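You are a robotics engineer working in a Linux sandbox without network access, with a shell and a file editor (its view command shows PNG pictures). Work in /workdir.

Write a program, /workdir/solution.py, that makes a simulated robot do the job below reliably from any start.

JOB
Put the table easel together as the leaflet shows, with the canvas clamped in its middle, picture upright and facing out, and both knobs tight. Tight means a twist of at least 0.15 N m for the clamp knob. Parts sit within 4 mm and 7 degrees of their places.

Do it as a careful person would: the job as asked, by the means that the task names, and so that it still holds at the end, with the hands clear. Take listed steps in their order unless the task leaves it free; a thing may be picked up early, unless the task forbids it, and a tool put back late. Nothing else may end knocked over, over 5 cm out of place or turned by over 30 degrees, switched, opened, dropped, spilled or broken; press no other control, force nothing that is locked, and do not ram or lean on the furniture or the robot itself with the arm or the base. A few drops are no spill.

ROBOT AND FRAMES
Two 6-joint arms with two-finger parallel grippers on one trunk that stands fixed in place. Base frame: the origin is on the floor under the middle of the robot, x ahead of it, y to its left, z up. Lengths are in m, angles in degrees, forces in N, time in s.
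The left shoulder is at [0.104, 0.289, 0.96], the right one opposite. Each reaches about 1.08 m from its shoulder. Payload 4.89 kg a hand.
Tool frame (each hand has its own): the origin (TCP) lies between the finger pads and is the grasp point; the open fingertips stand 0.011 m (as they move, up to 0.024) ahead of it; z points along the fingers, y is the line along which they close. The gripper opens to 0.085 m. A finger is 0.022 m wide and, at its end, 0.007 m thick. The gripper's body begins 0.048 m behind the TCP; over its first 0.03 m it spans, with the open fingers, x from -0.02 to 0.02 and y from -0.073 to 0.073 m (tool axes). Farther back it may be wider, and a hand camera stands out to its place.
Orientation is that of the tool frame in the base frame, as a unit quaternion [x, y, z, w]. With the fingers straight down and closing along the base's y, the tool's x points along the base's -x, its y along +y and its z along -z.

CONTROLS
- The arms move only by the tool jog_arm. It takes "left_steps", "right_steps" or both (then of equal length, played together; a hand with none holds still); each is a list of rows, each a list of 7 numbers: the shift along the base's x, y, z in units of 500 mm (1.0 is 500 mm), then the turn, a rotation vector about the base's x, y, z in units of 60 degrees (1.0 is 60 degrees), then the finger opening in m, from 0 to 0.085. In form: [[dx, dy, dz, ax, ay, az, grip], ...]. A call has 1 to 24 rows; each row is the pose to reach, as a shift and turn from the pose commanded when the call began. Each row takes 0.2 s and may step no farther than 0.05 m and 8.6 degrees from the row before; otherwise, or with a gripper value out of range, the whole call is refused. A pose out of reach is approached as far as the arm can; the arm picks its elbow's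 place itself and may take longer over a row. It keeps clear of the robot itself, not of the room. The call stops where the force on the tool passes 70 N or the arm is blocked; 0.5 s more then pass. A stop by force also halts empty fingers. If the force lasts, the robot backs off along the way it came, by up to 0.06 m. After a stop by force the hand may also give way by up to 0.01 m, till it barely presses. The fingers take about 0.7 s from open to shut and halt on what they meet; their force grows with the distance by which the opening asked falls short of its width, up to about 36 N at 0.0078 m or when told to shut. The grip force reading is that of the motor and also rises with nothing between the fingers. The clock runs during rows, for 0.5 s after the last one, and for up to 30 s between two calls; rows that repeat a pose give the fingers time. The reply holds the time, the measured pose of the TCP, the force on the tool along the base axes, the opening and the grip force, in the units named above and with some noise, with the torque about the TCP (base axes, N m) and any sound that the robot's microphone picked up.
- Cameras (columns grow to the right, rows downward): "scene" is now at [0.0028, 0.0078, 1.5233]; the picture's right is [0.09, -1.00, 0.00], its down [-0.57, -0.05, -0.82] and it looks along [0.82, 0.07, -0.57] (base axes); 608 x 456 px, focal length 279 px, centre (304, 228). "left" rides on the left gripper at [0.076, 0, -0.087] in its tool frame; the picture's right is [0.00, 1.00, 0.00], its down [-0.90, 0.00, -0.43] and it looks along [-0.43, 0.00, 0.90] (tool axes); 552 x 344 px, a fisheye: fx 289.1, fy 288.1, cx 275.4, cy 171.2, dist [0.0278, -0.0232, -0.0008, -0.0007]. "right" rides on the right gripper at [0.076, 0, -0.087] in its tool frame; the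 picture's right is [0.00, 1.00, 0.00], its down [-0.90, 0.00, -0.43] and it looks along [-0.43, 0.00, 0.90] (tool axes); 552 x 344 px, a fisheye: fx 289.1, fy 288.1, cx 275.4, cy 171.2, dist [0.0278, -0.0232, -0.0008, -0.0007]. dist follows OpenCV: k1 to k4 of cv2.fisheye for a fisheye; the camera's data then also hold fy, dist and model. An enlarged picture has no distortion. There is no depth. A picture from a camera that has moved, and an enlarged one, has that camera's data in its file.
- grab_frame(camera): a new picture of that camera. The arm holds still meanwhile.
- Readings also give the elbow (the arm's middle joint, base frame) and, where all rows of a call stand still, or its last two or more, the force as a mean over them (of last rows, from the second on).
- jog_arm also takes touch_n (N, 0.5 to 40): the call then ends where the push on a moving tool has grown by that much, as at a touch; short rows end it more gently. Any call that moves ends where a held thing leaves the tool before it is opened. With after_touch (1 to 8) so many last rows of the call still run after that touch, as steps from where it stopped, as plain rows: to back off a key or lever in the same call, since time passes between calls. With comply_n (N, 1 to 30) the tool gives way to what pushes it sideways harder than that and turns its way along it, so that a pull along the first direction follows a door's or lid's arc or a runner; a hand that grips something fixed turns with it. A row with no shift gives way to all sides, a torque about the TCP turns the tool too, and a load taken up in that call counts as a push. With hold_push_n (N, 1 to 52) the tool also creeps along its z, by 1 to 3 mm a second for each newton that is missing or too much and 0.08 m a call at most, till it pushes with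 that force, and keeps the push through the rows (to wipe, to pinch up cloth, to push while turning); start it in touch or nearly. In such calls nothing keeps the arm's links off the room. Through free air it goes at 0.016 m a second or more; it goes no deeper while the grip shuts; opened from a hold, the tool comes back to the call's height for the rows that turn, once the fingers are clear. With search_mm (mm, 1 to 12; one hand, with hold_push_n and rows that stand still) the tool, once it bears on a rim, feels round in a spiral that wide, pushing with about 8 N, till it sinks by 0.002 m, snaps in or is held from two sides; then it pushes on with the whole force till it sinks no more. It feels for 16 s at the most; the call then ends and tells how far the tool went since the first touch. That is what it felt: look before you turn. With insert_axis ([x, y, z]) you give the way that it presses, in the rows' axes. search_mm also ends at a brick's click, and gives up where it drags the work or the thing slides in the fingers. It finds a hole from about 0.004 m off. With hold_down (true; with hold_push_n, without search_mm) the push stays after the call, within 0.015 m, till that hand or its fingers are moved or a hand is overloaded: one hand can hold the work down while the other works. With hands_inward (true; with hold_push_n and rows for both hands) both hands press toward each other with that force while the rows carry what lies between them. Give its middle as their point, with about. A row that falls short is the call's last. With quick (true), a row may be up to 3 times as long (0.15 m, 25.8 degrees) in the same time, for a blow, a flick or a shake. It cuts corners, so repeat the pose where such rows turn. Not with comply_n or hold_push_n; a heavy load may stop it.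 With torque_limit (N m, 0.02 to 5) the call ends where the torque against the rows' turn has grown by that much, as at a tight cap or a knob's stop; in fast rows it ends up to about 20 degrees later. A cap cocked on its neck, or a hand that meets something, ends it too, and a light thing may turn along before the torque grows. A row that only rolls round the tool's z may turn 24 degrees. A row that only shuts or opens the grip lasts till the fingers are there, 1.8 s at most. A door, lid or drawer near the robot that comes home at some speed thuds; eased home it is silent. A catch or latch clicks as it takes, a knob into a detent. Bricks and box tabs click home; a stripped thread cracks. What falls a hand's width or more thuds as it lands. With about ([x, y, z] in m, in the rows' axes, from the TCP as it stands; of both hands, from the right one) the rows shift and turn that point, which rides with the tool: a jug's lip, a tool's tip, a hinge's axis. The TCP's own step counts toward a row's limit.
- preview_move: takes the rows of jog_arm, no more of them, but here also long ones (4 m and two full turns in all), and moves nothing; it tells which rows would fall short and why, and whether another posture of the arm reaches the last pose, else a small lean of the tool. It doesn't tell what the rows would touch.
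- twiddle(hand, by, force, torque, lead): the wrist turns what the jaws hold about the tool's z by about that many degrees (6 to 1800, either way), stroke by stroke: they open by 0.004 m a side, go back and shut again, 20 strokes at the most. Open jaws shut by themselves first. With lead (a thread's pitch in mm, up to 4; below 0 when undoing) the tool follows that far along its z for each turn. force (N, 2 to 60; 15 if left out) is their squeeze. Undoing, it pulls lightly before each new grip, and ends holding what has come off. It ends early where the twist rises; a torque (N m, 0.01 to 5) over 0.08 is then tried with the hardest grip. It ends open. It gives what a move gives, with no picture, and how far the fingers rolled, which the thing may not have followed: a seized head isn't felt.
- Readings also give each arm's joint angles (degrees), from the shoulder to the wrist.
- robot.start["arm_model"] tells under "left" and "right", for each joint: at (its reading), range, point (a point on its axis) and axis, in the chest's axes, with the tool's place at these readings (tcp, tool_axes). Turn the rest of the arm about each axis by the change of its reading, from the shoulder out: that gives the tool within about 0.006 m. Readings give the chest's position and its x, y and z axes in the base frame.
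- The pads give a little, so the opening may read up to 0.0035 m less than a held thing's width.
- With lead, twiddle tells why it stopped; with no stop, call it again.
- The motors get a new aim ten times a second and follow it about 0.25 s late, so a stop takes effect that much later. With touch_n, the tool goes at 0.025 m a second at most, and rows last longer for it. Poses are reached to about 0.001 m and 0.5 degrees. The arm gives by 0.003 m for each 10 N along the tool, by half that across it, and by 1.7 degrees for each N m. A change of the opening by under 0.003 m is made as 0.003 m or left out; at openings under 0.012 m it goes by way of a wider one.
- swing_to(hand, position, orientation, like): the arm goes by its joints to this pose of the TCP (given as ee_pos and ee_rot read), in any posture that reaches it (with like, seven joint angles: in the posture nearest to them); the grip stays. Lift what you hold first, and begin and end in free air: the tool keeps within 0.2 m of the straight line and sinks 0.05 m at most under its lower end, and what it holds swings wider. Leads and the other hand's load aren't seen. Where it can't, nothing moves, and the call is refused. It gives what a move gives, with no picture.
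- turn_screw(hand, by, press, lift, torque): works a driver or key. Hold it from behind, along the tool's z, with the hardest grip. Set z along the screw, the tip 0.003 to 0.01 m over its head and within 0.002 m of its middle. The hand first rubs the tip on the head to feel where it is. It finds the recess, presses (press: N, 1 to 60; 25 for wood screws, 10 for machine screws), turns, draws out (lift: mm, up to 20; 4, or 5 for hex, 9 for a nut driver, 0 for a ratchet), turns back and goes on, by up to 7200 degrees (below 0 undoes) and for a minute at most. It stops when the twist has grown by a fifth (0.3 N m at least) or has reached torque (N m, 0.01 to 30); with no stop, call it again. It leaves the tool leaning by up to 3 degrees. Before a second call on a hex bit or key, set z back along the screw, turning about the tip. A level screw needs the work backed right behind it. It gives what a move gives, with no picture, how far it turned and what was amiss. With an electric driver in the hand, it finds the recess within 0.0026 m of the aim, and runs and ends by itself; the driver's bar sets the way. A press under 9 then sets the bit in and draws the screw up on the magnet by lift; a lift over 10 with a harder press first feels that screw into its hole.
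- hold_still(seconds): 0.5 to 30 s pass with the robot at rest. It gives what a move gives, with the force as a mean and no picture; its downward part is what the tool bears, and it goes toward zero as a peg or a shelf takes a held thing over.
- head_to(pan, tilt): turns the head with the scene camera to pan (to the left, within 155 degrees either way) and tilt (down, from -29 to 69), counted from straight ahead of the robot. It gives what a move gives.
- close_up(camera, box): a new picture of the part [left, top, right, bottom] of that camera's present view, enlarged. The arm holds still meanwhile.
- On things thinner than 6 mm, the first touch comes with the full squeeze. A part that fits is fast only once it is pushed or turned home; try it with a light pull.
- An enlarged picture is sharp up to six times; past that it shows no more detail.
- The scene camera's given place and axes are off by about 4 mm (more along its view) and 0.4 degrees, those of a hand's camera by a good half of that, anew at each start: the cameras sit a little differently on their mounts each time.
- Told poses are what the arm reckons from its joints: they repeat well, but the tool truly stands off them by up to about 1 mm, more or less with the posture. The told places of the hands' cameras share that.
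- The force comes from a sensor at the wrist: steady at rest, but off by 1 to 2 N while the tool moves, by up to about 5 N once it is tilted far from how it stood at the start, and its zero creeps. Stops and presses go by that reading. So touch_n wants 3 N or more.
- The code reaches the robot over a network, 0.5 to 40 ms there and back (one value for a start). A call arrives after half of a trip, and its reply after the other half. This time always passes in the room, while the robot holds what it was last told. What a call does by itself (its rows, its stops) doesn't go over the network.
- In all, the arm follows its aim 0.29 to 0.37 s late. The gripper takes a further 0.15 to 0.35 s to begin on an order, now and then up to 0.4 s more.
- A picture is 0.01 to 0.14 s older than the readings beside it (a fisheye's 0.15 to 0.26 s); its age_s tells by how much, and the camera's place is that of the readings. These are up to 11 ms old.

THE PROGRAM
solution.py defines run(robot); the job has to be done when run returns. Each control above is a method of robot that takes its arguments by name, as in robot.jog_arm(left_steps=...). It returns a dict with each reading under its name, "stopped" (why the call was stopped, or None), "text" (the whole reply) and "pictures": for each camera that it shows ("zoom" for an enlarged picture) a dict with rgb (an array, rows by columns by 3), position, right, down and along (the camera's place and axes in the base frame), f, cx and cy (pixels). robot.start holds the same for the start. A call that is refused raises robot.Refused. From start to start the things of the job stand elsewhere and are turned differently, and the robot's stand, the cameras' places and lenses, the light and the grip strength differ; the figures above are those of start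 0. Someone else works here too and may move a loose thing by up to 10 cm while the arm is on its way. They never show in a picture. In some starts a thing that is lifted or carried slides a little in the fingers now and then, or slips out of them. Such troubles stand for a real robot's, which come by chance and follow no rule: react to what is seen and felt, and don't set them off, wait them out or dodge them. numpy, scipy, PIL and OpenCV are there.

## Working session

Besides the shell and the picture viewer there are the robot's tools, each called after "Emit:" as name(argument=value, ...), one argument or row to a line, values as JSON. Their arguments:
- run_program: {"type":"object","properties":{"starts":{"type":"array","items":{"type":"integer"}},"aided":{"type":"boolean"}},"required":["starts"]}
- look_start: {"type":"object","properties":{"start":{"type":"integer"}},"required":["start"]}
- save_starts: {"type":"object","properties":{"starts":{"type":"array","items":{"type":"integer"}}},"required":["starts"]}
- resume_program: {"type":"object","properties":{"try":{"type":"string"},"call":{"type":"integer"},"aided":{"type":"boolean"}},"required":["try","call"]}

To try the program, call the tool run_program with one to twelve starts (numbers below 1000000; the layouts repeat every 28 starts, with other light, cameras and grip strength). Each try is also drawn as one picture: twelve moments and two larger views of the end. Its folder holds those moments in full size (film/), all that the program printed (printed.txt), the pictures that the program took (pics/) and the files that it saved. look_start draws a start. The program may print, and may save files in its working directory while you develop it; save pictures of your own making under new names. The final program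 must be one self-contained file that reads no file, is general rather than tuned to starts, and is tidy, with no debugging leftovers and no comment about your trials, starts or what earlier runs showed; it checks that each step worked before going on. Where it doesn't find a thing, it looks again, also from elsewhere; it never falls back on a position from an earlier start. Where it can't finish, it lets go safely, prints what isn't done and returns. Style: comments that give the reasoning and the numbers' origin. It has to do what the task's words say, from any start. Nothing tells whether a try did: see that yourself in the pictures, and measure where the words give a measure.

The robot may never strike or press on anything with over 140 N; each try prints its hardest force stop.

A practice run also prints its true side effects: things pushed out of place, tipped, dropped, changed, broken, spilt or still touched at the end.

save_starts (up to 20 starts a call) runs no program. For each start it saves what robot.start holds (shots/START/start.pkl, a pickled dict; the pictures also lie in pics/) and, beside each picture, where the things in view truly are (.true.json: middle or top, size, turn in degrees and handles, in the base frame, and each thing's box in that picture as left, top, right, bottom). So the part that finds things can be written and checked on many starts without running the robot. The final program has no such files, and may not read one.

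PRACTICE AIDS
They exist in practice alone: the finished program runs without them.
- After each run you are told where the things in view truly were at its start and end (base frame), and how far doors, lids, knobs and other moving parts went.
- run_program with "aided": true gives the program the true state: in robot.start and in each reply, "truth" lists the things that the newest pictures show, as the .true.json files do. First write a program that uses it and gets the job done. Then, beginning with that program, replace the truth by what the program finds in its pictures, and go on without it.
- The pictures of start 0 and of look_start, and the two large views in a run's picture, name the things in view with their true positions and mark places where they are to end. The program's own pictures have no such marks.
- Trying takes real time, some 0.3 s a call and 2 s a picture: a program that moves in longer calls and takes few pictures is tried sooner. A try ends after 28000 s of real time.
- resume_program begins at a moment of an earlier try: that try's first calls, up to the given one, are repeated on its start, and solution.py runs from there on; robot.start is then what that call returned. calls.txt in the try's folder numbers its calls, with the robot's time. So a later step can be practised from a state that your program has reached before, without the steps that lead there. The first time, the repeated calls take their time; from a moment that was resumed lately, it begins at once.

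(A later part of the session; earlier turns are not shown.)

```bash
cd /workdir/dev; cat s0_head.py s1_shape.py s2_parts.py
```

```text
"""Puts the table easel together, in the order of its leaflet."""
import contextlib
import functools
import itertools

import cv2
import numpy as np
from scipy.spatial.distance import cdist
from scipy.spatial.transform import Rotation

MM = 0.001
X, Y, Z = np.eye(3)
RANDOM = np.random.default_rng(0)


# ---------------------------------------------------------------------------
# Poses (4 x 4 matrices, lengths in m, angles in degrees)
# ---------------------------------------------------------------------------

def unit(v):
    v = np.asarray(v, float)
    return v / np.linalg.norm(v, axis=-1, keepdims=True)


def pose(place=(0, 0, 0), axes=np.eye(3)):
    T = np.eye(4)
    T[:3, :3], T[:3, 3] = axes, place
    return T


def shift(x=0.0, y=0.0, z=0.0):
    """A shift given in mm."""
    return pose(np.array([x, y, z]) * MM)


def turn(axis, degrees):
    return pose(axes=Rotation.from_rotvec(unit(axis) * degrees, degrees=True).as_matrix())


def frame(place, z, y):
    """The pose with this z axis whose y axis is nearest to y."""
    z = unit(z)
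    y = unit(y - z * np.dot(y, z))
    return pose(place, np.column_stack([np.cross(y, z), y, z]))


def inv(T):
    return pose(-T[:3, :3].T @ T[:3, 3], T[:3, :3].T)


def apply(T, points):
    return np.asarray(points) @ T[:3, :3].T + T[:3, 3]


def moved(T, by):
    """T shifted along the axes that it is given in."""
    return pose(T[:3, 3] + by, T[:3, :3])


def twist(step):
    """A small motion: a shift and a rotation vector (radians)."""
    return pose(step[:3], Rotation.from_rotvec(step[3:]).as_matrix())


def rotation_between(A, B):
    """The rotation vector (degrees) that takes A's axes to B's."""
    return Rotation.from_matrix(B[:3, :3] @ A[:3, :3].T).as_rotvec(degrees=True)


def gap(A, B):
    """Distance (m) and angle (degrees) between two poses."""
    return np.linalg.norm(A[:3, 3] - B[:3, 3]), np.linalg.norm(rotation_between(A, B))


def between(A, B, share):
    spin = Rotation.from_rotvec(rotation_between(A, B) * share, degrees=True).as_matrix()
    return pose(A[:3, 3] + share * (B[:3, 3] - A[:3, 3]), spin @ A[:3, :3])


def angle(a, b):
    return np.degrees(np.arccos(np.clip(unit(a) @ unit(b), -1, 1)))


# ---------------------------------------------------------------------------
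# Shapes: solids (for collisions and for what hides what) and edges (to be seen)
# ---------------------------------------------------------------------------

class Shape:
    """A rigid thing made of boxes and cylinders. Its builders take mm."""

    def __init__(self):
        self.boxes, self.cylinders = [], []     # (pose, half sizes); cylinders run along z
        self.points, self.tangents = np.zeros((0, 3)), np.zeros((0, 3))

    def _edge(self, points, tangents, at):
        self.points = np.vstack([self.points, apply(at, points * MM)])
        self.tangents = np.vstack([self.tangents, tangents @ at[:3, :3].T])

    def line(self, a, b, at=np.eye(4)):
        """Edge points 1 mm apart; the last millimetre at a corner is left out."""
        a, b = np.array(a, float), np.array(b, float)
        length = np.linalg.norm(b - a)
        share = np.linspace(1, length - 1, max(2, round(length) - 1))[:, None] / length
        self._edge(a + share * (b - a), np.tile(unit(b - a), (len(share), 1)), at)
        return self

    def rect(self, xs, ys, z, at=np.eye(4)):
        for x in xs:
            self.line((x, ys[0], z), (x, ys[1], z), at)
        for y in ys:
            self.line((xs[0], y, z), (xs[1], y, z), at)
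        return self

    def ring(self, radius, z, at=np.eye(4)):
        a = np.linspace(0, 2 * np.pi, max(40, round(6 * radius)), endpoint=False)
        self._edge(np.column_stack([radius * np.cos(a), radius * np.sin(a), 0 * a + z]),
                   np.column_stack([-np.sin(a), np.cos(a), 0 * a]), at)
        return self

    def outline(self, xs, ys, zs, at=np.eye(4)):
        """The twelve edges of a box."""
        for z in zs:
            self.rect(xs, ys, z, at)
        for x, y in itertools.product(xs, ys):
            self.line((x, y, zs[0]), (x, y, zs[1]), at)
        return self

    def box(self, xs, ys, zs, at=np.eye(4), edges=True):
        span = np.array([xs, ys, zs], float)
        self.boxes.append((at @ shift(*span.mean(1)), np.ptp(span, axis=1) / 2 * MM))
        return self.outline(xs, ys, zs, at) if edges else self

    def cylinder(self, radius, zs, rims=(0, 1)):
        half = np.array([radius, radius, (zs[1] - zs[0]) / 2]) * MM
        self.cylinders.append((shift(z=np.mean(zs)), half))
        for end in rims:
            self.ring(radius, zs[end])
        return self

    def edges(self, eye):
        """Edge points and tangents, with the cylinders' outlines as seen from eye."""
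        points, tangents = [self.points], [self.tangents]
        for at, (radius, _, half) in self.cylinders:
            bearing = np.arctan2(eye[1], eye[0])
            spread = np.arccos(min(1, radius / max(np.hypot(eye[0], eye[1]), 1e-6)))
            z = at[2, 3] + np.arange(-half + MM, half - 0.5 * MM, 0.7 * MM)
            for a in (bearing - spread, bearing + spread):
                points.append(np.column_stack([0 * z + radius * np.cos(a),
                                               0 * z + radius * np.sin(a), z]))
                tangents.append(np.tile(Z, (len(z), 1)))
        return np.vstack(points), np.vstack(tangents)

    def entry(self, starts, ends):
        """At what share of the way from start to end each ray meets the shape; 1 if it doesn't."""
        share = np.ones(len(ends))
        for round_, solids in ((False, self.boxes), (True, self.cylinders)):
            for at, half in solids:
                half = half - 0.3 * MM          # so that a solid's own near edges stay in sight
                start = apply(inv(at), starts)
                way = apply(inv(at), ends) - start + 1e-12
                low, high = (-half - start) / way, (half - start) / way
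                enter, leave = np.minimum(low, high).max(1), np.maximum(low, high).min(1)
                if round_:
                    a, b = (way[:, :2] ** 2).sum(1), (way[:, :2] * start[..., :2]).sum(1)
                    root = b * b - a * ((start[..., :2] ** 2).sum(-1) - half[0] ** 2)
                    root = np.sqrt(np.maximum(root, 0))
                    enter = np.maximum(enter, (-b - root) / a)
                    leave = np.minimum(leave, (-b + root) / a)
                share = np.where((enter < leave) & (leave > 0), np.minimum(share, enter), share)
        return share

    def balls(self):
        """Balls (x, y, z, radius) that fill the shape, to stand for it while it is carried."""
        balls = []
        for at, half in self.boxes + self.cylinders:
            radius = min(half.min(), 20 * MM)
            steps = [np.linspace(radius - h, h - radius, int((h - radius) / (5 * MM) + 1.9))
                     for h in half]
            centres = apply(at, list(itertools.product(*steps)))
            balls.append(np.column_stack([centres, np.full(len(centres), radius)]))
        return np.vstack(balls)

    def corners(self):
        signs = np.array(list(itertools.product((-1, 1), repeat=3)))
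        return np.vstack([apply(at, signs * half) for at, half in self.boxes + self.cylinders])


class Solids:
    """Placed shapes, stacked so that many balls can be tested against them at once."""

    def __init__(self, placed):
        solids = [(T @ at, half, round_) for shape, T in placed
                  for round_, group in ((False, shape.boxes), (True, shape.cylinders))
                  for at, half in group]
        self.into = np.array([inv(at)[:3] for at, _, _ in solids])
        self.half = np.array([half for _, half, _ in solids])
        self.round = np.array([round_ for _, _, round_ in solids])

    def distances(self, balls):
        """For each ball the distance to the nearest solid; negative where they overlap."""
        local = np.abs(self.into[:, :, :3] @ balls[:, :3].T + self.into[:, :, 3:])
        local[self.round, 0] = np.hypot(local[self.round, 0], local[self.round, 1])
        local[self.round, 1] = 0
        out = local - self.half[:, :, None]
        distance = np.sqrt((np.maximum(out, 0) ** 2).sum(1)) + np.minimum(out.max(1), 0)
        return distance.min(0) - balls[:, 3]

    def clearance(self, balls):
        return self.distances(balls).min()


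def placed_balls(T, balls):
    return np.column_stack([apply(T, balls[:, :3]), balls[:, 3]])


def ball_clearance(a, b):
    return (cdist(a[:, :3], b[:, :3]) - a[:, 3:] - b[:, 3]).min()


def balls_hide(balls, eye, points):
    """Which of the points the balls hide from eye. A camera's own housing hides nothing."""
    centres = balls[:, :3] - eye
    length = np.linalg.norm(points - eye, axis=1)[:, None]
    along = (points - eye) / length @ centres.T
    across = (centres ** 2).sum(1) - along ** 2
    return ((across < balls[:, 3] ** 2) & (along > 15 * MM) & (along < length)).any(1)


# ---------------------------------------------------------------------------
# The kit and its table. All sizes are in mm, measured by triangulation in
# enlarged pictures. Each part is drawn as it sits in the easel: x to the back,
# y to the left, z up along the uprights.
# ---------------------------------------------------------------------------

BOARD_HEIGHT = 0.742                        # the parts board's top over the floor, m
TABLE = -12                                 # the table's top, from the board's top
SPAN = 55                                   # from the easel's middle to each upright
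BLOCK = shift(51.6, 0, 65.3) @ turn(Y, 10)  # top of the base's leaning block, between its sockets
CUP_RECESS = shift(-22.2, 0, 21)            # middle of the recess's rim in the base
SOCKET_DEPTH, RECESS_DEPTH = 40, 9
UPRIGHT_LENGTH, STUD_END, PEG_HOLE = 274.2, 300, 78
PEG_HEAD, PEG_PIN = 18, 22
BAR = 16                                    # thickness of the ledge and the clamp without the lip
CANVAS_HEIGHT, RAIL_THICKNESS, KNOB_HEIGHT, CUP_HEIGHT = 130, 12, 16, 42
ALONG_HOLE = turn(Y, -90)                   # turns a z axis to point out of an upright's front


class Pinch:
    """Two opposite faces that the pads can take.

    at: their middle, with y from one face to the other; size: their extent along at's x and z.
    """

    def __init__(self, width, at, size):
        self.width, self.at, self.size = width * MM, at, np.array(size) * MM
        xs, zs = (np.arange(1 - extent / 2, extent / 2, 2) for extent in size)
        self.face = np.array(list(itertools.product(xs, (0,), zs))) * MM    # points midway between them


def box_pinch(axis, xs, ys, zs):
    span = np.array([xs, ys, zs], float)
    at = shift(*span.mean(1)) @ (turn(Z, 90), np.eye(4), turn(X, 90))[axis]
    size = np.abs(at[:3, :3].T @ np.ptp(span, axis=1))
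    return Pinch(size[1], at, size[[0, 2]])


def round_pinches(radius, zs, by_ends):
    """A cylinder is taken across any diameter, on a strip 4 mm wide, or by its two ends."""
    middle, length = shift(z=np.mean(zs)), zs[1] - zs[0]
    pinches = [Pinch(2 * radius, middle @ turn(Z, a), (4, length)) for a in range(0, 180, 15)]
    if by_ends:
        pinches.append(Pinch(by_ends, shift(z=zs[1] - by_ends / 2) @ turn(X, 90), (radius, radius)))
    return pinches


class Kind:
    """A sort of part: its shape, where it can be taken, and the turns that leave it the same."""

    def __init__(self, name, shape, pinches=(), turns=(0,)):
        self.name, self.shape, self.pinches = name, shape, pinches
        self.twins = [turn(Z, a) for a in turns]
        self.round = len(turns) > 2
        self.corners = shape.corners()
        self.middle = (self.corners.min(0) + self.corners.max(0)) / 2
        self.size = np.ptp(self.corners, axis=0)
        self.solids = Solids([(shape, np.eye(4))])

    def balls(self):
        return self.shape.balls()


def bar_with_lip(name, half_length, plain, lipped, lip):
    """The ledge and the clamp: a bar with two slots and a lip along its front.

    plain, lipped and lip are the heights of its two faces and of the lip's edge.
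    """
    front, inner, back, ys = -32.5, -25.7, 16.1, (-half_length, half_length)
    shape = Shape().box((front, back), ys, (0, BAR), edges=False)
    shape.box((front, inner), ys, sorted((plain, lip)), edges=False)
    profile = [(front, plain), (back, plain), (back, lipped), (inner, lipped), (inner, lip),
               (front, lip)]
    for (x, z), (next_x, next_z) in zip(profile, profile[1:] + profile[:1]):
        shape.line((x, ys[0], z), (x, ys[1], z))
        for y in ys:
            shape.line((x, y, z), (next_x, y, next_z))
    for y, z in itertools.product((-SPAN, SPAN), (0, BAR)):
        shape.rect((-7.9, 7.9), (y - 11.9, y + 11.9), z)
    return Kind(name, shape, [box_pinch(0, (front, back), ys, (0, BAR)),
                              box_pinch(2, (front, inner), ys, sorted((plain, lip))),
                              box_pinch(2, (inner + 3, back), ys, (0, BAR))])


def kinds():
    any_turn = range(0, 360, 15)

    board = Shape().box((-160, 160), (-410, 410), (TABLE, 0))
    board.box((-135, -105), (-75, 75), (0, 28))                     # holder of the pegs
    board.box((9.3, 24.7), (-320, -220), (0, 7))                    # batten for the clamp
    for xs in ((88.5, 100.2), (119.8, 131.5)):                      # rack of the canvas
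        board.box(xs, (-330, -230), (0, 22))
    for x in (-75, 75):                                             # battens under the uprights
        board.box((x - 6, x + 6), (125, 225), (0, 8))

    base = Shape().box((-52.1, 124.7), (-94.9, 94.9), (1, 21))
    base.box((-18, 18), (-84.9, 84.9), (-50, 0), BLOCK).ring(20.5, 0, CUP_RECESS)
    for y in (-SPAN, SPAN):
        base.rect((-7.15, 7.15), (y - 11.2, y + 11.2), 0, BLOCK)

    wood = (-7, 7), (-11, 11), (0, UPRIGHT_LENGTH)
    upright = Shape().outline(*wood).cylinder(2.8, (UPRIGHT_LENGTH, STUD_END - 1), rims=())
    upright.ring(1.85, STUD_END)
    # The peg's hole is chamfered; the solid is thinner there so as not to hide the inner rim.
    for half, zs in ((7, (0, PEG_HOLE - 6)), (6, (PEG_HOLE - 6, PEG_HOLE + 6)),
                     (7, (PEG_HOLE + 6, UPRIGHT_LENGTH))):
        upright.box((-half, half), wood[1], zs, edges=False)
    for side, (radius, depth) in itertools.product((-1, 1), ((4.5, 7), (3.7, 6.2))):
        upright.ring(radius, side * depth, shift(z=PEG_HOLE) @ ALONG_HOLE)

    peg = Shape().cylinder(7, (0, PEG_HEAD)).cylinder(3.5, (0.8 - PEG_PIN, 0), rims=())
    peg.ring(2.9, -PEG_PIN)                                         # the pin's tip is chamfered

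    bar = (-11, 11), (-75, 75), (0, RAIL_THICKNESS)
    rail = Shape().box(*bar)
    for y, z in itertools.product((-SPAN, SPAN), (0, RAIL_THICKNESS)):
        rail.ring(3.75, z, shift(y=y))

    sheet = (-8, 8), (-80, 80), (0, CANVAS_HEIGHT)
    knob = Shape().cylinder(13.75, (5, KNOB_HEIGHT)).cylinder(8, (0, 5))     # twelve-sided in truth
    knob.ring(3.2, KNOB_HEIGHT).ring(3.2, 0)
    return (Kind("board", board), Kind("base", base),
            Kind("upright", upright, [box_pinch(axis, *wood) for axis in (1, 0)], (0, 180)),
            Kind("peg", peg, round_pinches(7, (0, PEG_HEAD), None)
                 + round_pinches(3.5, (1 - PEG_PIN, 0), None), any_turn),
            bar_with_lip("ledge", 100, 0, BAR, 23),
            Kind("canvas", Shape().box(*sheet), [box_pinch(0, *sheet)]),
            bar_with_lip("clamp", 78, BAR, 0, -7),
            Kind("top rail", rail, [box_pinch(axis, *bar) for axis in (0, 2)], (0, 180)),
            Kind("knob", knob, round_pinches(13.75, (5, KNOB_HEIGHT), KNOB_HEIGHT), any_turn),
            Kind("cup", Shape().cylinder(20, (0, CUP_HEIGHT)).ring(18.7, CUP_HEIGHT),
                 round_pinches(20, (0, CUP_HEIGHT), CUP_HEIGHT), any_turn))


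BOARD, BASE, UPRIGHT, PEG, LEDGE, CANVAS, CLAMP, RAIL, KNOB, CUP = kinds()

# Where the board's holders present the parts, from the middle of its top. These
# are first guesses: each part is looked at before it is taken.
PRESENTED = [(BASE, shift()),
             (UPRIGHT, shift(-150, 145, 15) @ turn(Y, 90)),
             (UPRIGHT, shift(-150, 205, 15) @ turn(Y, 90)),
             (PEG, shift(-120, -50, 28)), (PEG, shift(-120, 50, 28)),
             (LEDGE, shift(-30, 284.3) @ turn(Z, 90)),
             (CANVAS, shift(110, -280)),
             (RAIL, shift(-30, 365) @ turn(Z, 90))]

# Where loose parts may lie, and how high they reach while it isn't known where.
AREA = (-186, 330), (-520, 450)
UNKNOWN = Shape().box(*AREA, (0, 45), edges=False)


def surroundings():
    """What else stands about the board and is to be kept clear of."""
    shape = Shape()
    box = functools.partial(shape.box, edges=False)
    box((-187, 385), (-1300, 450), (-80, TABLE))                    # table
    box((380, 600), (-1300, 1300), (-80, 1200))                     # wall
    box((-900, 385), (480, 1300), (-80, 60))                        # side table, laden
    for ys in ((5, 440), (-1260, -820)):                            # leaning leaflets
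        box((0, 15), ys, (0, 310), shift(166, 0, TABLE) @ turn(Y, 27))
    box((-162, 162), (-1300, -433), (TABLE, 1))                     # the other kit's board
    box((-42, -18), (-500, -472), (0, 46))                          # ... and its parts
    box((48, 92), (-510, -442), (0, 72))
    box((-135, 95), (-1300, -534), (0, 102))
    return Kind("room", shape)


ROOM = surroundings()
```

```bash
cd /workdir/dev; cat s3_arm.py s5_rig.py
```

```text
# ---------------------------------------------------------------------------
# The arms: lengths from robot.start["arm_model"], outlines from pictures of one
# hand taken by the other. Joint angles are the six that move, in degrees.
# ---------------------------------------------------------------------------

OTHER = {"left": "right", "right": "left"}
SIDE = {"left": 1, "right": -1}
UPPER_ARM, FOREARM, WRIST_OUT, WRIST_ON, WRIST_TO_TCP = 0.425, 0.392, 0.134, 0.100, 0.242
WIDE_OPEN = 0.085
# The joints' ranges, less a reserve; the elbow never quite straight, the wrist never flipped.
JOINT_LOW = np.array([-80, -40, 13, -40, 12, -171])
JOINT_HIGH = np.array([80, 100, 155, 255, 161, 171])


def arm_root(hand):
    return np.array([0.06, SIDE[hand] * 0.42, 0.96])


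def solve_arm(hand, T):
    """Joint angles for tool poses (..., 4, 4); NaN where the arm can't take the pose."""
    side, x, z = SIDE[hand], T[..., :3, 0], T[..., :3, 2]
    wrist = T[..., :3, 3] - WRIST_TO_TCP * z - arm_root(hand)
    with np.errstate(invalid="ignore"):
        heading = (np.arctan2(wrist[..., 1], wrist[..., 0])
                   + side * np.arcsin(WRIST_OUT / np.hypot(wrist[..., 0], wrist[..., 1])))
        ahead = np.stack([np.cos(heading), np.sin(heading), 0 * heading], -1)
        q5 = np.arccos(-side * (z * np.cross(Z, ahead)).sum(-1))
        pitch = np.arctan2((z * ahead).sum(-1), z[..., 2]) - np.pi / 2
        link = np.sin(pitch)[..., None] * ahead + np.cos(pitch)[..., None] * Z
        far, high = ((wrist - WRIST_ON * link) * ahead).sum(-1), (wrist - WRIST_ON * link)[..., 2]
        q3 = np.arccos((far ** 2 + high ** 2 - UPPER_ARM ** 2 - FOREARM ** 2)
                       / (2 * UPPER_ARM * FOREARM))
    q2 = np.arctan2(far, high) - np.arctan2(FOREARM * np.sin(q3), UPPER_ARM + FOREARM * np.cos(q3))
    q4 = (q2 + q3 + np.pi / 2 - pitch + 1.3) % (2 * np.pi) - 1.3
    q6 = -side * np.arctan2((x * np.cross(link, z)).sum(-1), -(x * link).sum(-1))
    q = np.degrees(np.stack([-side * heading, q2, q3, q4, q5, q6], -1))
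    return np.where(((q >= JOINT_LOW) & (q <= JOINT_HIGH)).all(-1, keepdims=True), q, np.nan)


def strain(q):
    """Grows as joints near their ends or a singular posture; infinite out of reach."""
    reserve = np.minimum(q - JOINT_LOW, JOINT_HIGH - q)
    return np.nan_to_num((np.maximum(0, 1 - reserve / 25) ** 2).sum(-1), nan=np.inf)


def arm_at(hand, q):
    """The tool's pose at these joint angles, and balls round the links with 5 mm to spare."""
    side = SIDE[hand]
    q1, q2, q3, q4, q5, q6 = np.radians(q)
    ahead = np.array([np.cos(q1), -side * np.sin(q1), 0])
    inward = np.array([-np.sin(q1), -side * np.cos(q1), 0])

    def leaning(from_vertical):
        return np.sin(from_vertical) * ahead + np.cos(from_vertical) * Z

    link = leaning(q2 + q3 - q4 + np.pi / 2)
    elbow = arm_root(hand) + UPPER_ARM * leaning(q2)
    forearm_end = elbow + FOREARM * leaning(q2 + q3)
    corner = forearm_end + WRIST_OUT * inward
    wrist = corner + WRIST_ON * link
    z = np.sin(q5) * leaning(q2 + q3 - q4 + np.pi) + np.cos(q5) * inward
    x = -np.cos(q6) * link + side * np.sin(q6) * np.cross(z, link)
    capsules = [(arm_root(hand) + 0.138 * inward, elbow + 0.138 * inward, 0.068, 6),
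                (elbow, forearm_end, 0.052, 10),
                (forearm_end, forearm_end, 0.069, 1),
                (forearm_end - 0.02 * inward, corner, 0.047, 5),
                (corner - 0.025 * link, wrist, 0.047, 4),
                (wrist - 0.025 * z, wrist + 0.08 * z, 0.045, 4)]
    balls = np.vstack([np.linspace([*a, radius], [*b, radius], n) for a, b, radius, n in capsules])
    return pose(wrist + WRIST_TO_TCP * z, np.column_stack([x, np.cross(z, x), z])), balls


def fingertip(opening):
    """How far the fingertips stand ahead of the TCP: they swing on links 57 mm long."""
    return 0.011 + 0.055 * (np.sqrt(1 - (opening / 0.1143 - 0.0876) ** 2) - 0.755)


@functools.lru_cache(maxsize=None)
def hand_balls(opening):
    """Balls that fill the gripper and its camera at this opening, in the tool's frame."""
    tip, half, share = fingertip(opening) / MM, opening / 2 / MM, opening / WIDE_OPEN
    finger = [(x, half + 3.5, tip - z, 3.5) for x in (-7.5, 0, 7.5) for z in (3.5, 11, 18, 26, 34)]
    finger += [(x, half + y, tip - 1.2, 1.2) for x in (-9.8, 9.8) for y in (1.2, 5.8)]
    finger += [(x, half + 8.5, tip - z, 5.5) for x in (-3, 3) for z in (12, 21, 30)]
    for x in (-1, 1):
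        finger += list(np.linspace((7 * x, half + 15 + 8 * share, tip - 48, 9),
                                   (8 * x, 60 + 5 * share, -72 - 18 * share, 10), 5))
        finger += list(np.linspace((11 * x, half + 8, tip - 45, 7), (13 * x, 14, -78, 7), 4))
    body = [(0, 0, -69, 20), (0, 24, -88, 22), (0, -24, -88, 22), (0, 0, -132, 41), (0, 0, -155, 41),
            (82, 0, -105, 20), (55, 0, -119, 10), (-44, 8, -103, 18), (-44, -8, -103, 18)]
    return np.vstack([finger, np.array(finger) * (1, -1, 1, 1), body]) * MM




def padded(balls, share):
    """The hand's balls with room to spare, the more the farther they are from the TCP."""
    return np.column_stack([balls[:, :3], balls[:, 3] + share * np.linalg.norm(balls[:, :3], axis=1)])
# ---------------------------------------------------------------------------
# The robot: moving clear of everything, and taking pictures
# ---------------------------------------------------------------------------

class Setback(Exception):
    """A step went wrong; it can be tried afresh."""


class Short(Setback):
    """An arm didn't get where it was to go, and has met nothing."""


def in_order(costs, most):
    """Indices of the lowest finite costs."""
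    return [i for i in np.argsort(costs)[:most] if np.isfinite(costs[i])]


class Rig:
    """The robot and what it knows of the things around it."""

    def __init__(self, robot):
        self.robot, self.reading = robot, robot.start
        self.lenses = robot.start["pictures"]
        self.aim = {hand: self.tool(hand) for hand in SIDE}
        self.opening = {hand: WIDE_OPEN for hand in SIDE}
        self.mount = {hand: inv(self.tool(hand)) @ camera_pose(self.lenses[hand]) for hand in SIDE}
        self.head = camera_pose(self.lenses["scene"])
        self.correction = {camera: np.eye(4) for camera in self.lenses}
        self.board, self.room, self.things = Thing(BOARD), Thing(ROOM), []
        self.easel = []                     # the base and what has been fitted to it
        self.whim = 0                       # grows with each setback, so that other grasps get a turn
        self.searching = True               # while so, a part may lie anywhere on the table

    # -- readings --

    def tool(self, hand):
        axes = Rotation.from_quat(self.reading[hand + "_ee_rot"]).as_matrix()
        return pose(self.reading[hand + "_ee_pos"], axes)

    def joints(self, hand):
        return np.delete(self.reading[hand + "_joint angles"], 2)   # the third doesn't move

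    def width(self, hand):
        return min(WIDE_OPEN, max(0, round(self.reading[hand + "_grip_width"], 3)))

    def force(self, hand):
        return np.array(self.reading[hand + "_force"])

    def held(self, hand):
        return next((thing for thing in self.things if thing.hand == hand), None)

    def seen(self):
        """All things whose place is known."""
        self.room.place = self.board.place
        return [thing for thing in [self.board, self.room, *self.things] if thing.place is not None]

    # -- what is in the way --

    def solids(self, but=()):
        return Solids([(UNKNOWN, self.board.place)] * self.searching
                      + [(thing.kind.shape, thing.place) for thing in self.seen()
                         if not thing.hand and thing not in but])

    def body(self, hand, q=None, opening=None, load=True):
        """Balls round an arm with its hand and load, as it stands or at the joint angles q."""
        tool, links = arm_at(hand, self.joints(hand) if q is None else q)
        tool = self.tool(hand) if q is None else tool
        balls = [links, placed_balls(tool, hand_balls(opening or self.width(hand)))]
        thing = self.held(hand)
        if thing and load:
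            balls.append(placed_balls(tool @ inv(thing.grasp.tool), thing.kind.balls))
        return np.vstack(balls)

    def room_for(self, hand):
        """A function that tells how much room the arm has at given joint angles."""
        solids, other = self.solids(), self.body(OTHER[hand])

        def room(q):
            balls = self.body(hand, q)
            return min(solids.clearance(balls), ball_clearance(balls, other))
        return room

    # -- moving --

    def play(self, hand, poses, **options):
        """Sends tool poses as rows. Returns why the robot stopped, if it did."""
        for first in range(0, len(poses), 24):
            start, rows = self.aim[hand], poses[first:first + 24]
            steps = [[*((T - start)[:3, 3] / 0.5).tolist(), *(rotation_between(start, T) / 60).tolist(),
                      float(self.opening[hand])] for T in rows]
            self.aim[hand] = rows[-1]
            self.note(hand, self.robot.jog_arm(**{hand + "_steps": steps}, **options))
            if self.reading["stopped"]:
                break
        return self.reading["stopped"]

    def note(self, hand, reading):
        self.reading = reading
        if hand and reading["stopped"]:
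            self.aim[hand] = self.tool(hand)
        for thing in self.things:
            if thing.hand:
                thing.place = self.tool(thing.hand) @ inv(thing.grasp.tool)
                # The pads give by up to 3.5 mm; fingers that close farther are empty.
                if self.width(thing.hand) < max(2 * MM, thing.grasp.pinch.width - 9 * MM):
                    thing.hand = None
                    raise Setback(f"the {thing.kind.name} slipped out of the fingers")

    def line(self, hand, goal, pace=20, rest=2, **options):
        """Moves straight from the last aim, by so many mm a row, then rests for some rows."""
        distance, degrees = gap(self.aim[hand], goal)
        count = max(1, int(np.ceil(max(distance / (pace * MM), degrees / min(7, max(1, pace / 2))))))
        poses = [between(self.aim[hand], goal, (k + 1) / count) for k in range(count)]
        return self.play(hand, poses + [goal] * rest, **options)

    def glide(self, hand, goal, pace=20, **options):
        """A straight move that ends in free air, where the reading is the best aim to go on from."""
        stopped = self.line(hand, goal, pace, **options)
        self.aim[hand] = self.tool(hand)
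        return stopped

    def rest(self, seconds):
        self.note(None, self.robot.hold_still(seconds=seconds))

    def set_fingers(self, hand, opening):
        self.opening[hand] = min(opening, WIDE_OPEN)
        self.play(hand, [self.aim[hand]])

    def travel(self, hand, goal):
        """Goes to a pose along a way on which arm and load keep clear of everything."""
        start, end = self.joints(hand), solve_arm(hand, goal)
        if np.isnan(end).any():
            raise Short(f"the {hand} arm can't reach a pose")
        way = self.plan(hand, start, end)
        pace = 30 if self.held(hand) else 42
        for a, b in zip(way, way[1:]):
            fine = [arm_at(hand, q)[0] for q in np.linspace(a, b, 9)]
            distance, degrees = np.max([gap(A, B) for A, B in zip(fine, fine[1:])], axis=0) * 8
            count = int(max(distance / (pace * MM), degrees / 7, np.abs(b - a).max() / 8)) + 1
            poses = [arm_at(hand, q)[0] for q in np.linspace(a, b, count + 1)[1:]]
            if b is end:
                poses[-1:] = [goal] * 3
            if self.play(hand, poses):
                raise Setback(f"the {hand} arm was stopped on its way")
        self.aim[hand] = self.tool(hand)
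        if gap(self.tool(hand), goal)[0] > 5 * MM:
            raise Short(f"the {hand} arm fell short")

    def plan(self, hand, start, end):
        """Joint angles to pass through: straight if that is free, else by random stations."""
        room = self.room_for(hand)
        sweep = np.array([1, 1, 0.65, 0.35, 0.3, 0.2]) * np.radians(1)  # m a degree, at the most
        tight = [(q, min(room(q), 20 * MM) - 2 * MM) for q in (start, end)]

        def free(a, b):
            # 20 mm of room is wanted, since the arm cuts corners; near an end, what that end has.
            length, gone = np.abs(b - a) @ sweep + 1e-9, 0
            while gone < length:
                q = a + (b - a) * gone / length
                wanted = min(20 * MM, *(has + 0.08 * np.abs(q - at) @ sweep for at, has in tight))
                spare = room(q) - wanted
                if spare < 0:
                    return False
                gone += spare + 8 * MM
            return True

        def tightened(way):
            """Draws each station toward the line between its neighbours, as far as is free."""
            for k, share in itertools.product(range(1, len(way) - 1), (0.9, 0.6, 0.4, 0.3, 0.2)):
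                before, station, after = way[k - 1:k + 2]
                line = np.linspace(before, after, 11)
                nearest = line[(np.abs(line - station) @ sweep).argmin()]
                station = station + share * (nearest - station)
                if free(before, station) and free(station, after):
                    way[k] = station
            return way

        def stations():
            """First those that lead straight out of either end, then more and more remote ones."""
            for far, q in itertools.product((0.04, 0.08, 0.14), (start, end)):
                tool = arm_at(hand, q)[0]
                for way in (-tool[:3, 2], Z, -X, unit(Z - tool[:3, 2] - X)):
                    yield solve_arm(hand, moved(tool, way * far))
            for spread in np.linspace(5, 80, 700):
                off = RANDOM.normal(size=6) * spread * (0.6, 0.7, 1, 1.3, 1, 1.3)
                share = np.clip(RANDOM.uniform(-0.3, 1.3), 0, 1)
                yield np.clip(start + (end - start) * share + off, JOINT_LOW, JOINT_HIGH)

        if free(start, end):
            return [start, end]
        trees = [[start]], [[end]]
        for station in stations():
            if np.isnan(station).any() or room(station) < 21 * MM:
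                continue
            joined = []
            for tree in trees:
                near = sorted(tree, key=lambda way: np.abs(way[-1] - station) @ sweep + 0.1 * len(way))
                joined.append(next((way for way in near[:3] if free(way[-1], station)), None))
                if joined[-1]:
                    tree.append(joined[-1] + [station])
            if all(joined):
                return tightened(joined[0] + [station] + joined[1][::-1])
        raise Short(f"no free way for the {hand} arm")

    def park(self, hand):
        """Fingers down, beside the robot and out of the head camera's view of the board."""
        goal = frame((0.47, SIDE[hand] * 0.5, 1.08), -Z, Y)
        if gap(self.tool(hand), goal)[0] > 5 * MM:
            self.travel(hand, goal)

    # -- looking --

    def camera_place(self, camera):
        return self.head if camera == "scene" else self.tool(camera) @ self.mount[camera]

    def snap(self, camera, points):
        """An enlarged picture of the part of the camera's view that holds these points."""
        lens = self.lenses[camera]
        local = apply(inv(self.camera_place(camera)), points)
        aside = np.hypot(local[:, 0], local[:, 1]) + 1e-9
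        off_axis = np.minimum(np.arctan2(aside, local[:, 2]), 1.0)
        radius = off_axis if lens.get("model") == "fisheye" else np.tan(off_axis)
        pixels = local[:, :2] * (lens["f"] * radius / aside)[:, None] + (lens["cx"], lens["cy"])
        size = np.array(lens["rgb"].shape[1::-1])
        half = np.maximum(np.ptp(pixels, axis=0) / 2 + 4, size / 12)    # six times at the most
        middle = np.clip((pixels.min(0) + pixels.max(0)) / 2, size / 12, size - size / 12)
        box = np.r_[np.maximum(middle - half, 0), np.minimum(middle + half, size)]
        reply = self.robot.close_up(camera=camera, box=[int(edge) for edge in box])
        balls = np.vstack([self.body(hand, load=False) for hand in SIDE])
        balls[:, 3] += 2 * MM
        return View(camera, reply["pictures"]["zoom"], self.correction[camera], balls)

    def watch(self, hand, points, direction, distances=(0.18, 0.22, 0.27, 0.33), roll=None, avoid=None):
        """Puts a hand's camera where it sees the points, looking about along direction."""
        count, middle = 4000, np.mean(points, axis=0)
        along = unit(unit(direction) + RANDOM.normal(size=(count, 3))
                     * RANDOM.uniform(0, 0.6, (count, 1)))
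        right = unit(np.cross(along, RANDOM.normal(size=(count, 3))))
        distance = RANDOM.choice(distances, count)
        cameras = np.tile(np.eye(4), (count, 1, 1))
        cameras[:, :3] = np.stack([right, np.cross(along, right), along,
                                   middle - along * distance[:, None]], -1)
        # The points are to show 8 degrees over the picture's middle, clear of the fingers.
        tools = cameras @ turn(X, -8) @ inv(self.mount[hand])
        q = solve_arm(hand, tools)
        costs = (strain(q) + 12 * (1 - along @ unit(direction)) + 3 * distance
                 + np.abs(np.nan_to_num(q) - self.joints(hand)).sum(1) / 600)
        if roll is not None:
            costs += 2 * (1 - right @ unit(roll))
        room, other = self.room_for(hand), self.body(OTHER[hand], load=False)
        choices = []
        for i in in_order(costs, count):
            if room(q[i]) > 20 * MM and (avoid is None
                                         or ball_clearance(self.body(hand, q[i]), avoid) > 20 * MM):
                shown = in_sight(cameras[i, :3, 3], points, self.seen(), other).mean()
                choices.append((costs[i] - 6 * shown, i))
                if len(choices) == 25:
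                    break
        for _, i in sorted(choices)[:3]:
            with contextlib.suppress(Short):
                return self.travel(hand, tools[i])
        raise Short(f"no place for the {hand} camera")

    def look_over(self, hand, spot, reach, direction, roll=None):
        """A hand's picture of what lies within so many mm of a spot on the table."""
        self.watch(hand, cube(spot + 0.01 * Z, 5), direction, np.array((0.18, 0.21)) + reach * MM, roll)
        return self.snap(hand, cube(spot, (reach, reach, 25)))


def cube(middle, mm):
    """The corners of a box that reaches so far each way from middle."""
    return middle + np.array(list(itertools.product((-1, 1), repeat=3))) * mm * MM
```

```bash
cd /workdir/dev; cat s4_vision.py s6_survey.py
```

```text
# ---------------------------------------------------------------------------
# Seeing: the edges of the known shapes are fitted to enlarged pictures
# ---------------------------------------------------------------------------

class Thing:
    """A part in the room. While a hand holds it, grasp is the tool's pose in the part's frame."""

    def __init__(self, kind, place=None):
        self.kind, self.place = kind, place
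        self.hand = self.grasp = None
        self.rested = place                 # where it last lay
        self.seat = None                    # its seat in the easel, once it is in it

    def middle(self):
        return apply(self.place, self.kind.middle)

    def corners(self):
        return apply(self.place, self.kind.corners)

    def entry(self, starts, ends):
        back = inv(self.place)
        return self.kind.shape.entry(apply(back, starts), apply(back, ends))

    def edges(self, eye):
        points, tangents = self.kind.shape.edges(apply(inv(self.place), eye))
        return apply(self.place, points), tangents @ self.place[:3, :3].T


def camera_pose(picture):
    axes = np.column_stack([picture["right"], picture["down"], picture["along"]])
    return pose(picture["position"], Rotation.from_matrix(axes).as_matrix())


class View:
    """An enlarged (hence undistorted) picture, and where the robot's own body was in it."""

    def __init__(self, camera, picture, correction, robot_balls):
        self.camera, self.robot_balls = camera, robot_balls
        self.place = camera_pose(picture) @ correction
        self.focal = picture["f"]
        self.centre = np.array([picture["cx"], picture["cy"]]) - 0.5
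        self.rgb = np.asarray(picture["rgb"])[..., :3].astype(np.float32)
        # The root makes edges in shade count about as much as edges in the light.
        self.tones = cv2.GaussianBlur(np.sqrt(self.rgb + 8), (0, 0), 0.8)
        self.size = np.array(self.rgb.shape[1::-1])
        step = self.tones[:, 2:] - self.tones[:, :-2]
        self.grain = max(0.03, np.median(np.linalg.norm(step, axis=2)))

    def project(self, points):
        """Pixels and depths of points."""
        local = apply(inv(self.place), points)
        depth = np.maximum(local[..., 2], 1e-4)
        return local[..., :2] / depth[..., None] * self.focal + self.centre, depth

    def shows(self, points, things):
        """Which of the points are in the picture and hidden by neither robot nor things."""
        pixels, depth = self.project(points)
        shown = (depth > 0.03) & (pixels > 4).all(1) & (pixels < self.size - 5).all(1)
        shown[shown] = in_sight(self.place[:3, 3], points[shown], things, self.robot_balls)
        return shown

    def sample(self, image, pixels):
        pixels = pixels.astype(np.float32)
        return cv2.remap(image, pixels[..., 0], pixels[..., 1], cv2.INTER_LINEAR,
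                         borderMode=cv2.BORDER_REPLICATE)


def in_sight(eye, points, things, robot_balls):
    free = ~balls_hide(robot_balls, eye, points)
    for thing in things:
        if free.any():
            free[free] = thing.entry(eye, points[free]) == 1
    return free


class Doubt:
    """How far some things, or the cameras of some views, may be off.

    mm and degrees are standard deviations along and about the axes of `about`
    (for cameras: their own). The fit finds step, in units of these.
    """

    def __init__(self, members, mm, degrees, about=None):
        self.members = members
        self.sigma = np.r_[np.ones(3) * mm * MM, np.ones(3) * np.radians(degrees)]
        self.step = np.zeros(6)
        self.slight = np.median(mm) <= 0.5 and np.max(degrees) <= 0.3      # needs no search
        self.of_camera = isinstance(members[0], View)
        if not self.of_camera:
            about = pose(members[0].middle()) if about is None else about
            self.about = frame(about[:3, 3], about[:3, 2], about[:3, 1])    # rid of rounding errors

    def motion(self):
        return twist(self.step * self.sigma)

    def narrow(self, mm, degrees):
        """Takes on a smaller size, so that the next fit hands the motion on to other doubts."""
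        sigma = np.r_[np.ones(3) * mm * MM, np.ones(3) * np.radians(degrees)]
        self.step, self.sigma = self.step * self.sigma / sigma, sigma

    def advance(self, step):
        before = inv(self.motion())
        self.step = self.step + step
        for member in self.members:
            if self.of_camera:
                member.place = member.place @ before @ self.motion()
            else:
                member.place = self.about @ self.motion() @ before @ inv(self.about) @ member.place

    def effect(self, view, thing, points, slopes):
        """Pixels by which a unit step moves the thing's edge points across their edges."""
        if (view if self.of_camera else thing) not in self.members:
            return np.zeros((len(points), 6))
        about, sign = (view.place, -1) if self.of_camera else (self.about, 1)
        slopes = slopes @ about[:3, :3]
        return sign * np.hstack([slopes, np.cross(apply(inv(about), points), slopes)]) * self.sigma


def camera_doubt(view):
    """What is left after calibration. Along the view it also stands for errors in the parts' sizes."""
    return Doubt([view], (0.5, 0.5, 1.5), 0.1)


class Marks:
    """For the visible edge points of things: the picture's edges that lie across from them."""

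    PER_POINT = 4

    def __init__(self, views, things, world, doubts, spread):
        found = [self.of(view, thing, world, doubts, spread) for view in views for thing in things]
        found = [columns for columns in found if columns]
        empty = [np.zeros((0, n)) for n in (6 * len(doubts), self.PER_POINT, self.PER_POINT, 1)]
        self.effect, self.offset, self.weight, self.per_mm = map(np.vstack, zip(empty, *found))
        # Which points belong together, being of one thing in one view.
        self.group = np.repeat(np.arange(len(found)), [len(columns[0]) for columns in found])

    def of(self, view, thing, world, doubts, spread):
        points, tangents = thing.edges(view.place[:3, 3])
        pixels, depth = view.project(points)
        run = view.project(points + tangents * MM)[0] - pixels
        length = np.linalg.norm(run, axis=1)
        # About one point for each 5 px of edge.
        keep = np.diff(np.cumsum(np.minimum(length / 5, 1)) // 1, prepend=0) > 0
        keep[keep] = view.shows(points[keep], world)
        if not keep.any():
            return None
        points, pixels, depth, run = points[keep], pixels[keep], depth[keep], unit(run[keep])
        across = run[:, ::-1] * (1, -1)
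        slopes = np.column_stack([across * view.focal, -((pixels - view.centre) * across).sum(1)])
        slopes = slopes / depth[:, None] @ view.place[:3, :3].T
        effect = np.hstack([doubt.effect(view, thing, points, slopes) for doubt in doubts]
                           + [np.zeros((len(points), 0))])

        reach = np.clip(spread * np.linalg.norm(effect, axis=1), 0, 60)[:, None] + 5
        offsets = np.arange(-int(reach.max()) - 2, int(reach.max()) + 3.0)
        line = pixels[:, None] + offsets[:, None] * across[:, None]
        tones = sum(view.sample(view.tones, line + aside * run[:, None]) for aside in (-2, 0, 2)) / 3
        change = np.linalg.norm(tones[:, 2:] - tones[:, :-2], axis=2)
        before, at, after = change[:, :-2], change[:, 1:-1], change[:, 2:]
        # Peaks of the change, placed between pixels by a parabola. The faint halo
        # that sharpening leaves beside a strong edge is no edge of its own.
        offset = offsets[2:-2] + 0.5 * (before - after) / np.minimum(before - 2 * at + after, -1e-6)
        nearby = cv2.dilate(at, np.ones((1, 7), np.uint8))
        peak = (at >= before) & (at > after) & (at > 0.3 * nearby) & (np.abs(offsets[2:-2]) <= reach)
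        weight = np.where(peak, at ** 2 / (at ** 2 + (3 * view.grain) ** 2), 0)
        best = np.argsort(-weight * np.sqrt(at) / (1 + (offset / reach) ** 2), 1)[:, :self.PER_POINT]
        return (effect, np.take_along_axis(offset, best, 1), np.take_along_axis(weight, best, 1),
                (view.focal * MM / depth)[:, None])

    def nearness(self, moves, blur):
        """How well each edge point, moved by so many pixels, meets each of its marks."""
        return self.weight * np.exp(-0.5 * ((self.offset - moves[..., None]) / blur) ** 2)

    def refine(self, step, so_far, blur):
        """One round of least squares on the nearest marks, held back by the doubts' sizes."""
        near = self.nearness(self.effect @ step, blur)
        target = np.take_along_axis(self.offset, near.argmax(1)[:, None], 1)[:, 0]
        # Neighbouring points share their errors, so each counts as if it were 1.5 px unsure.
        weighted = self.effect * near.max(1)[:, None] / 1.5 ** 2
        return np.linalg.solve(weighted.T @ self.effect + np.eye(len(step)),
                               weighted.T @ target - so_far)

    def search(self, so_far, start, anew):
        """The step that fits best, among many that are drawn round start.

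        Only the points picked by anew are matched afresh; the steps are drawn as widely
        as the doubts and the other points' matches allow.
        """
        kept = self.effect * (self.nearness(self.effect @ start, 1.5).max(1) * ~anew)[:, None] / 1.5 ** 2
        spread = np.linalg.cholesky(np.linalg.inv(kept.T @ self.effect + np.eye(len(start))))
        freedom = self.effect[anew] @ spread
        blur = max(2.0, 0.2 * np.median(np.linalg.norm(freedom, axis=1)))
        # A false match is mostly far off in one or two ways and right in the others.
        ways = np.linalg.svd(freedom, full_matrices=False)[2][:6] @ spread.T
        size = 1200, len(ways)
        steps = start + RANDOM.normal(size=size) * 2.2 * RANDOM.random(size) ** 2 @ ways
        steps[0] = start
        some = np.flatnonzero(anew)[::1 + anew.sum() // 300]
        moves = steps @ self.effect[some].T
        scores = (self.weight[some] / (1 + ((self.offset[some] - moves[..., None]) / blur) ** 2)).max(2)
        scores, results = scores.sum(1), [start]
        for _ in range(12 if anew.all() else 6):
            step = steps[scores.argmax()]
            scores[np.abs(moves - moves[scores.argmax()]).max(1) < 2 * blur] = 0    # much the same step
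            for width in np.geomspace(1.5 * blur, 1.2, 8):
                step = self.refine(step, so_far, np.where(anew, width, min(width, 1.5))[:, None])
            results.append(step)
        return max(results, key=lambda step: self.nearness(self.effect @ step, 1.2).max(1).sum()
                   - 0.5 * ((step + so_far) ** 2).sum())


def fit(views, things, world, doubts):
    """Moves the doubts' members until the things' edges lie on the pictures' edges.

    The doubts are first searched one by one, in their order, then refined together.
    A camera is searched on the things whose own search isn't still to come.
    """
    loose = [thing for doubt in doubts if not doubt.of_camera and not doubt.slight
             for thing in doubt.members]
    for doubt in doubts:
        if doubt.slight:
            continue
        if doubt.of_camera:
            marks = Marks(doubt.members, [t for t in things if t not in loose], world, [doubt], 3)
        else:
            marks = Marks(views, doubt.members, world, [doubt], 3)
            loose = [thing for thing in loose if thing not in doubt.members]
        if len(marks.effect) >= 10:
            doubt.advance(marks.search(doubt.step, np.zeros(6), marks.group >= 0))
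    refine(views, things, world, doubts)
    for enough in (0.85, 0.7, 0.7) if len(views) > 1 else ():
        if reconsider(views, things, world, doubts, enough):
            refine(views, things, world, doubts)


def reconsider(views, things, world, doubts, enough):
    """Undoes false matches: what fits a view less than enough is matched afresh, the rest staying.

    False matches can prop each other up, so that is done for all at once and for each alone.
    Tells whether anything was moved.
    """
    marks = Marks(views, things, world, doubts, 2)
    so_far = np.concatenate([doubt.step for doubt in doubts])
    step = 0 * so_far
    near = marks.nearness(marks.effect @ step, 1.5).max(1)
    poor = [group for group in np.unique(marks.group) if near[marks.group == group].mean() < enough]
    for groups in [poor, *poor] if len(poor) > 1 else poor:
        step = marks.search(so_far, step, np.isin(marks.group, groups))
    for doubt, part in zip(doubts, step.reshape(-1, 6)):
        doubt.advance(part)
    return step.any()


def refine(views, things, world, doubts):
    for blurs in ((4, 3, 2.5, 2), (2, 1.5, 1.2, 1, 1)):
        marks = Marks(views, things, world, doubts, 0.3)
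        so_far = np.concatenate([doubt.step for doubt in doubts])
        step = 0 * so_far
        for blur in blurs:
            step = marks.refine(step, so_far, blur)
        for doubt, part in zip(doubts, step.reshape(-1, 6)):
            doubt.advance(part)


def support(views, things, world):
    """The share of the things' visible edge points that the pictures bear out, and their number."""
    marks = Marks(views, things, world, [], 0)
    near = marks.nearness(np.zeros(len(marks.offset)), np.maximum(1.2, 0.4 * marks.per_mm))
    return (near.max(1).mean() if len(near) else 0.0), len(near)


# ---------------------------------------------------------------------------
# Finding the board and calibrating the cameras on it
# ---------------------------------------------------------------------------

def plan_view(view, centre, half_size, height, cell):
    """The picture laid on a level plane: colours on a grid of cells, rows along x."""
    xs, ys = (np.arange(-half, half, cell) + middle for half, middle in zip(half_size, centre))
    grid = np.stack([*np.meshgrid(xs, ys, indexing="ij"), np.full((len(xs), len(ys)), height)], -1)
    pixels, _ = view.project(grid)
    inside = ((pixels > 0) & (pixels < view.size - 1)).all(-1)
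    return grid, view.sample(view.rgb, pixels), inside


def guess_board(view):
    """The board's pose, roughly, from the pattern of beech-coloured parts on it."""
    cell = 4 * MM
    grid, colours, inside = plan_view(view, (0.85, 0.2), (0.5, 0.8), BOARD_HEIGHT + 0.018, cell)
    warmth = np.where(inside, np.log((colours[..., 0] + 8) / (colours[..., 2] + 8)), 0)
    spots = np.mgrid[-0.2:0.2:cell, -0.45:0.45:cell].transpose(1, 2, 0)
    wood = Solids([(BOARD.shape, shift())] + [(kind.shape, at) for kind, at in PRESENTED
                                              if kind is not CANVAS])
    flat = np.column_stack([spots.reshape(-1, 2), np.tile((0.01, 0), (spots[..., 0].size, 1))])
    pattern = (wood.distances(flat) < 0).reshape(spots.shape[:2]).astype(np.float32)
    matches = []
    for yaw in np.arange(-30, 30.1, 2):
        spin = cv2.getRotationMatrix2D((pattern.shape[1] / 2, pattern.shape[0] / 2), yaw, 1)
        scores = cv2.matchTemplate(warmth.astype(np.float32),
                                   cv2.warpAffine(pattern, spin, pattern.shape[::-1]),
                                   cv2.TM_CCOEFF_NORMED)
        row, column = np.unravel_index(scores.argmax(), scores.shape)
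        matches.append((scores.max(), yaw, *(grid[row, column, :2] - spots[0, 0])))
    _, yaw, x, y = max(matches)
    return pose((x, y, BOARD_HEIGHT)) @ turn(Z, yaw)


def find_board(rig):
    """Sets the board and the parts in its holders, as the head camera sees them."""
    parts = [Thing(kind) for kind, _ in PRESENTED]
    fixed = [rig.board, *parts]
    table = np.array(list(itertools.product((0.6, 1.1), (-0.3, 0.65), (BOARD_HEIGHT,))))
    for pan, tilt in ((10, 42), (-10, 35), (30, 50)):
        rig.reading = rig.robot.head_to(pan=pan, tilt=tilt)
        rig.reading = rig.robot.hold_still(seconds=0.5)
        rig.head = camera_pose(rig.robot.grab_frame(camera="scene")["pictures"]["scene"])
        view = rig.snap("scene", table)
        rig.board.place = guess_board(view)
        for part, (_, at) in zip(parts, PRESENTED):
            part.place = rig.board.place @ at
        fit([view], fixed, fixed, [Doubt(fixed, (8, 8, 4), (0.3, 0.3, 1.5), rig.board.place)])
        if support([view], parts[:1], fixed)[0] > 0.4:
            rig.things, rig.easel = parts, parts[:1]
            return
    raise Setback("the parts board wasn't found")


def calibrate(rig):
    """Finds how each camera really sits, and with that the true places of board and parts.

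    A camera's offset turns with the hand while the board stays, so views from
    several sides and rolls tell the two apart. Returns the views of the board's free half.
    """
    board = rig.board
    # Spot (mm on the board), direction of view, the picture's right, and reach of the picture.
    shots = {"left": [((-30, 290, 10), (0.5, 0, -1), Y, 95), ((-20, 130, 20), (0.4, -0.8, -1), X, 95),
                      ((0, 0, 30), (1, -0.3, -0.7), -Z, 95), ((0, 30, 30), (0.5, -0.3, -1), Y, 95)],
             "right": [((0, -20, 30), (0.7, 1, -1), -X, 95), ((-10, -20, 30), (1, 0.4, -0.7), Y, 95),
                       ((-40, -280, 0), (0.1, 0, -1), -Y, 160), ((50, -260, 30), (1, 0, -0.8), Z, 120),
                       ((190, -270, 0), (0.1, 0.6, -1), None, 140)]}
    views = []
    for hand, wanted in shots.items():
        views += [rig.look_over(hand, apply(board.place, np.array(spot) * MM), reach, direction, roll)
                  for spot, direction, roll, reach in wanted]
        rig.park(hand)
    views += [rig.snap("scene", cube(apply(board.place, (0.03, y, 0)), (220, 170, 20)))
              for y in (0.28, 0, -0.28)]
    settle_cameras(rig, views)
    return views[6:9] + views[-1:]


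def settle_cameras(rig, views):
    """Fits each view alone, then shares its offset out between the board and its camera."""
    fixed = rig.seen()
    alone = {}
    for view in views:
        start = view.place
        for mm in (6, 12):
            view.place, doubt = start, Doubt([view], mm, 0.4)
            fit([view], fixed, fixed, [doubt])
            if support([view], fixed, fixed)[0] > 0.6:
                doubt.narrow(0.5, 0.04)
                alone[view] = doubt
                break
    by_camera = {camera: [view for view in alone if view.camera == camera] for camera in rig.lenses}
    if min(map(len, by_camera.values())) < 2:
        raise Setback("the pictures don't agree with the board")
    mounts = {camera: Doubt(own, *((5, 0.5) if camera == "scene" else (3, 0.3)))
              for camera, own in by_camera.items()}
    doubts = [Doubt(fixed, (8, 8, 6), (0.3, 0.3, 0.7), rig.board.place), *mounts.values(),
              *alone.values()]
    for _ in range(2):
        refine(list(alone), fixed, fixed, doubts)
    for camera, doubt in mounts.items():
        rig.correction[camera] = rig.correction[camera] @ doubt.motion()
```

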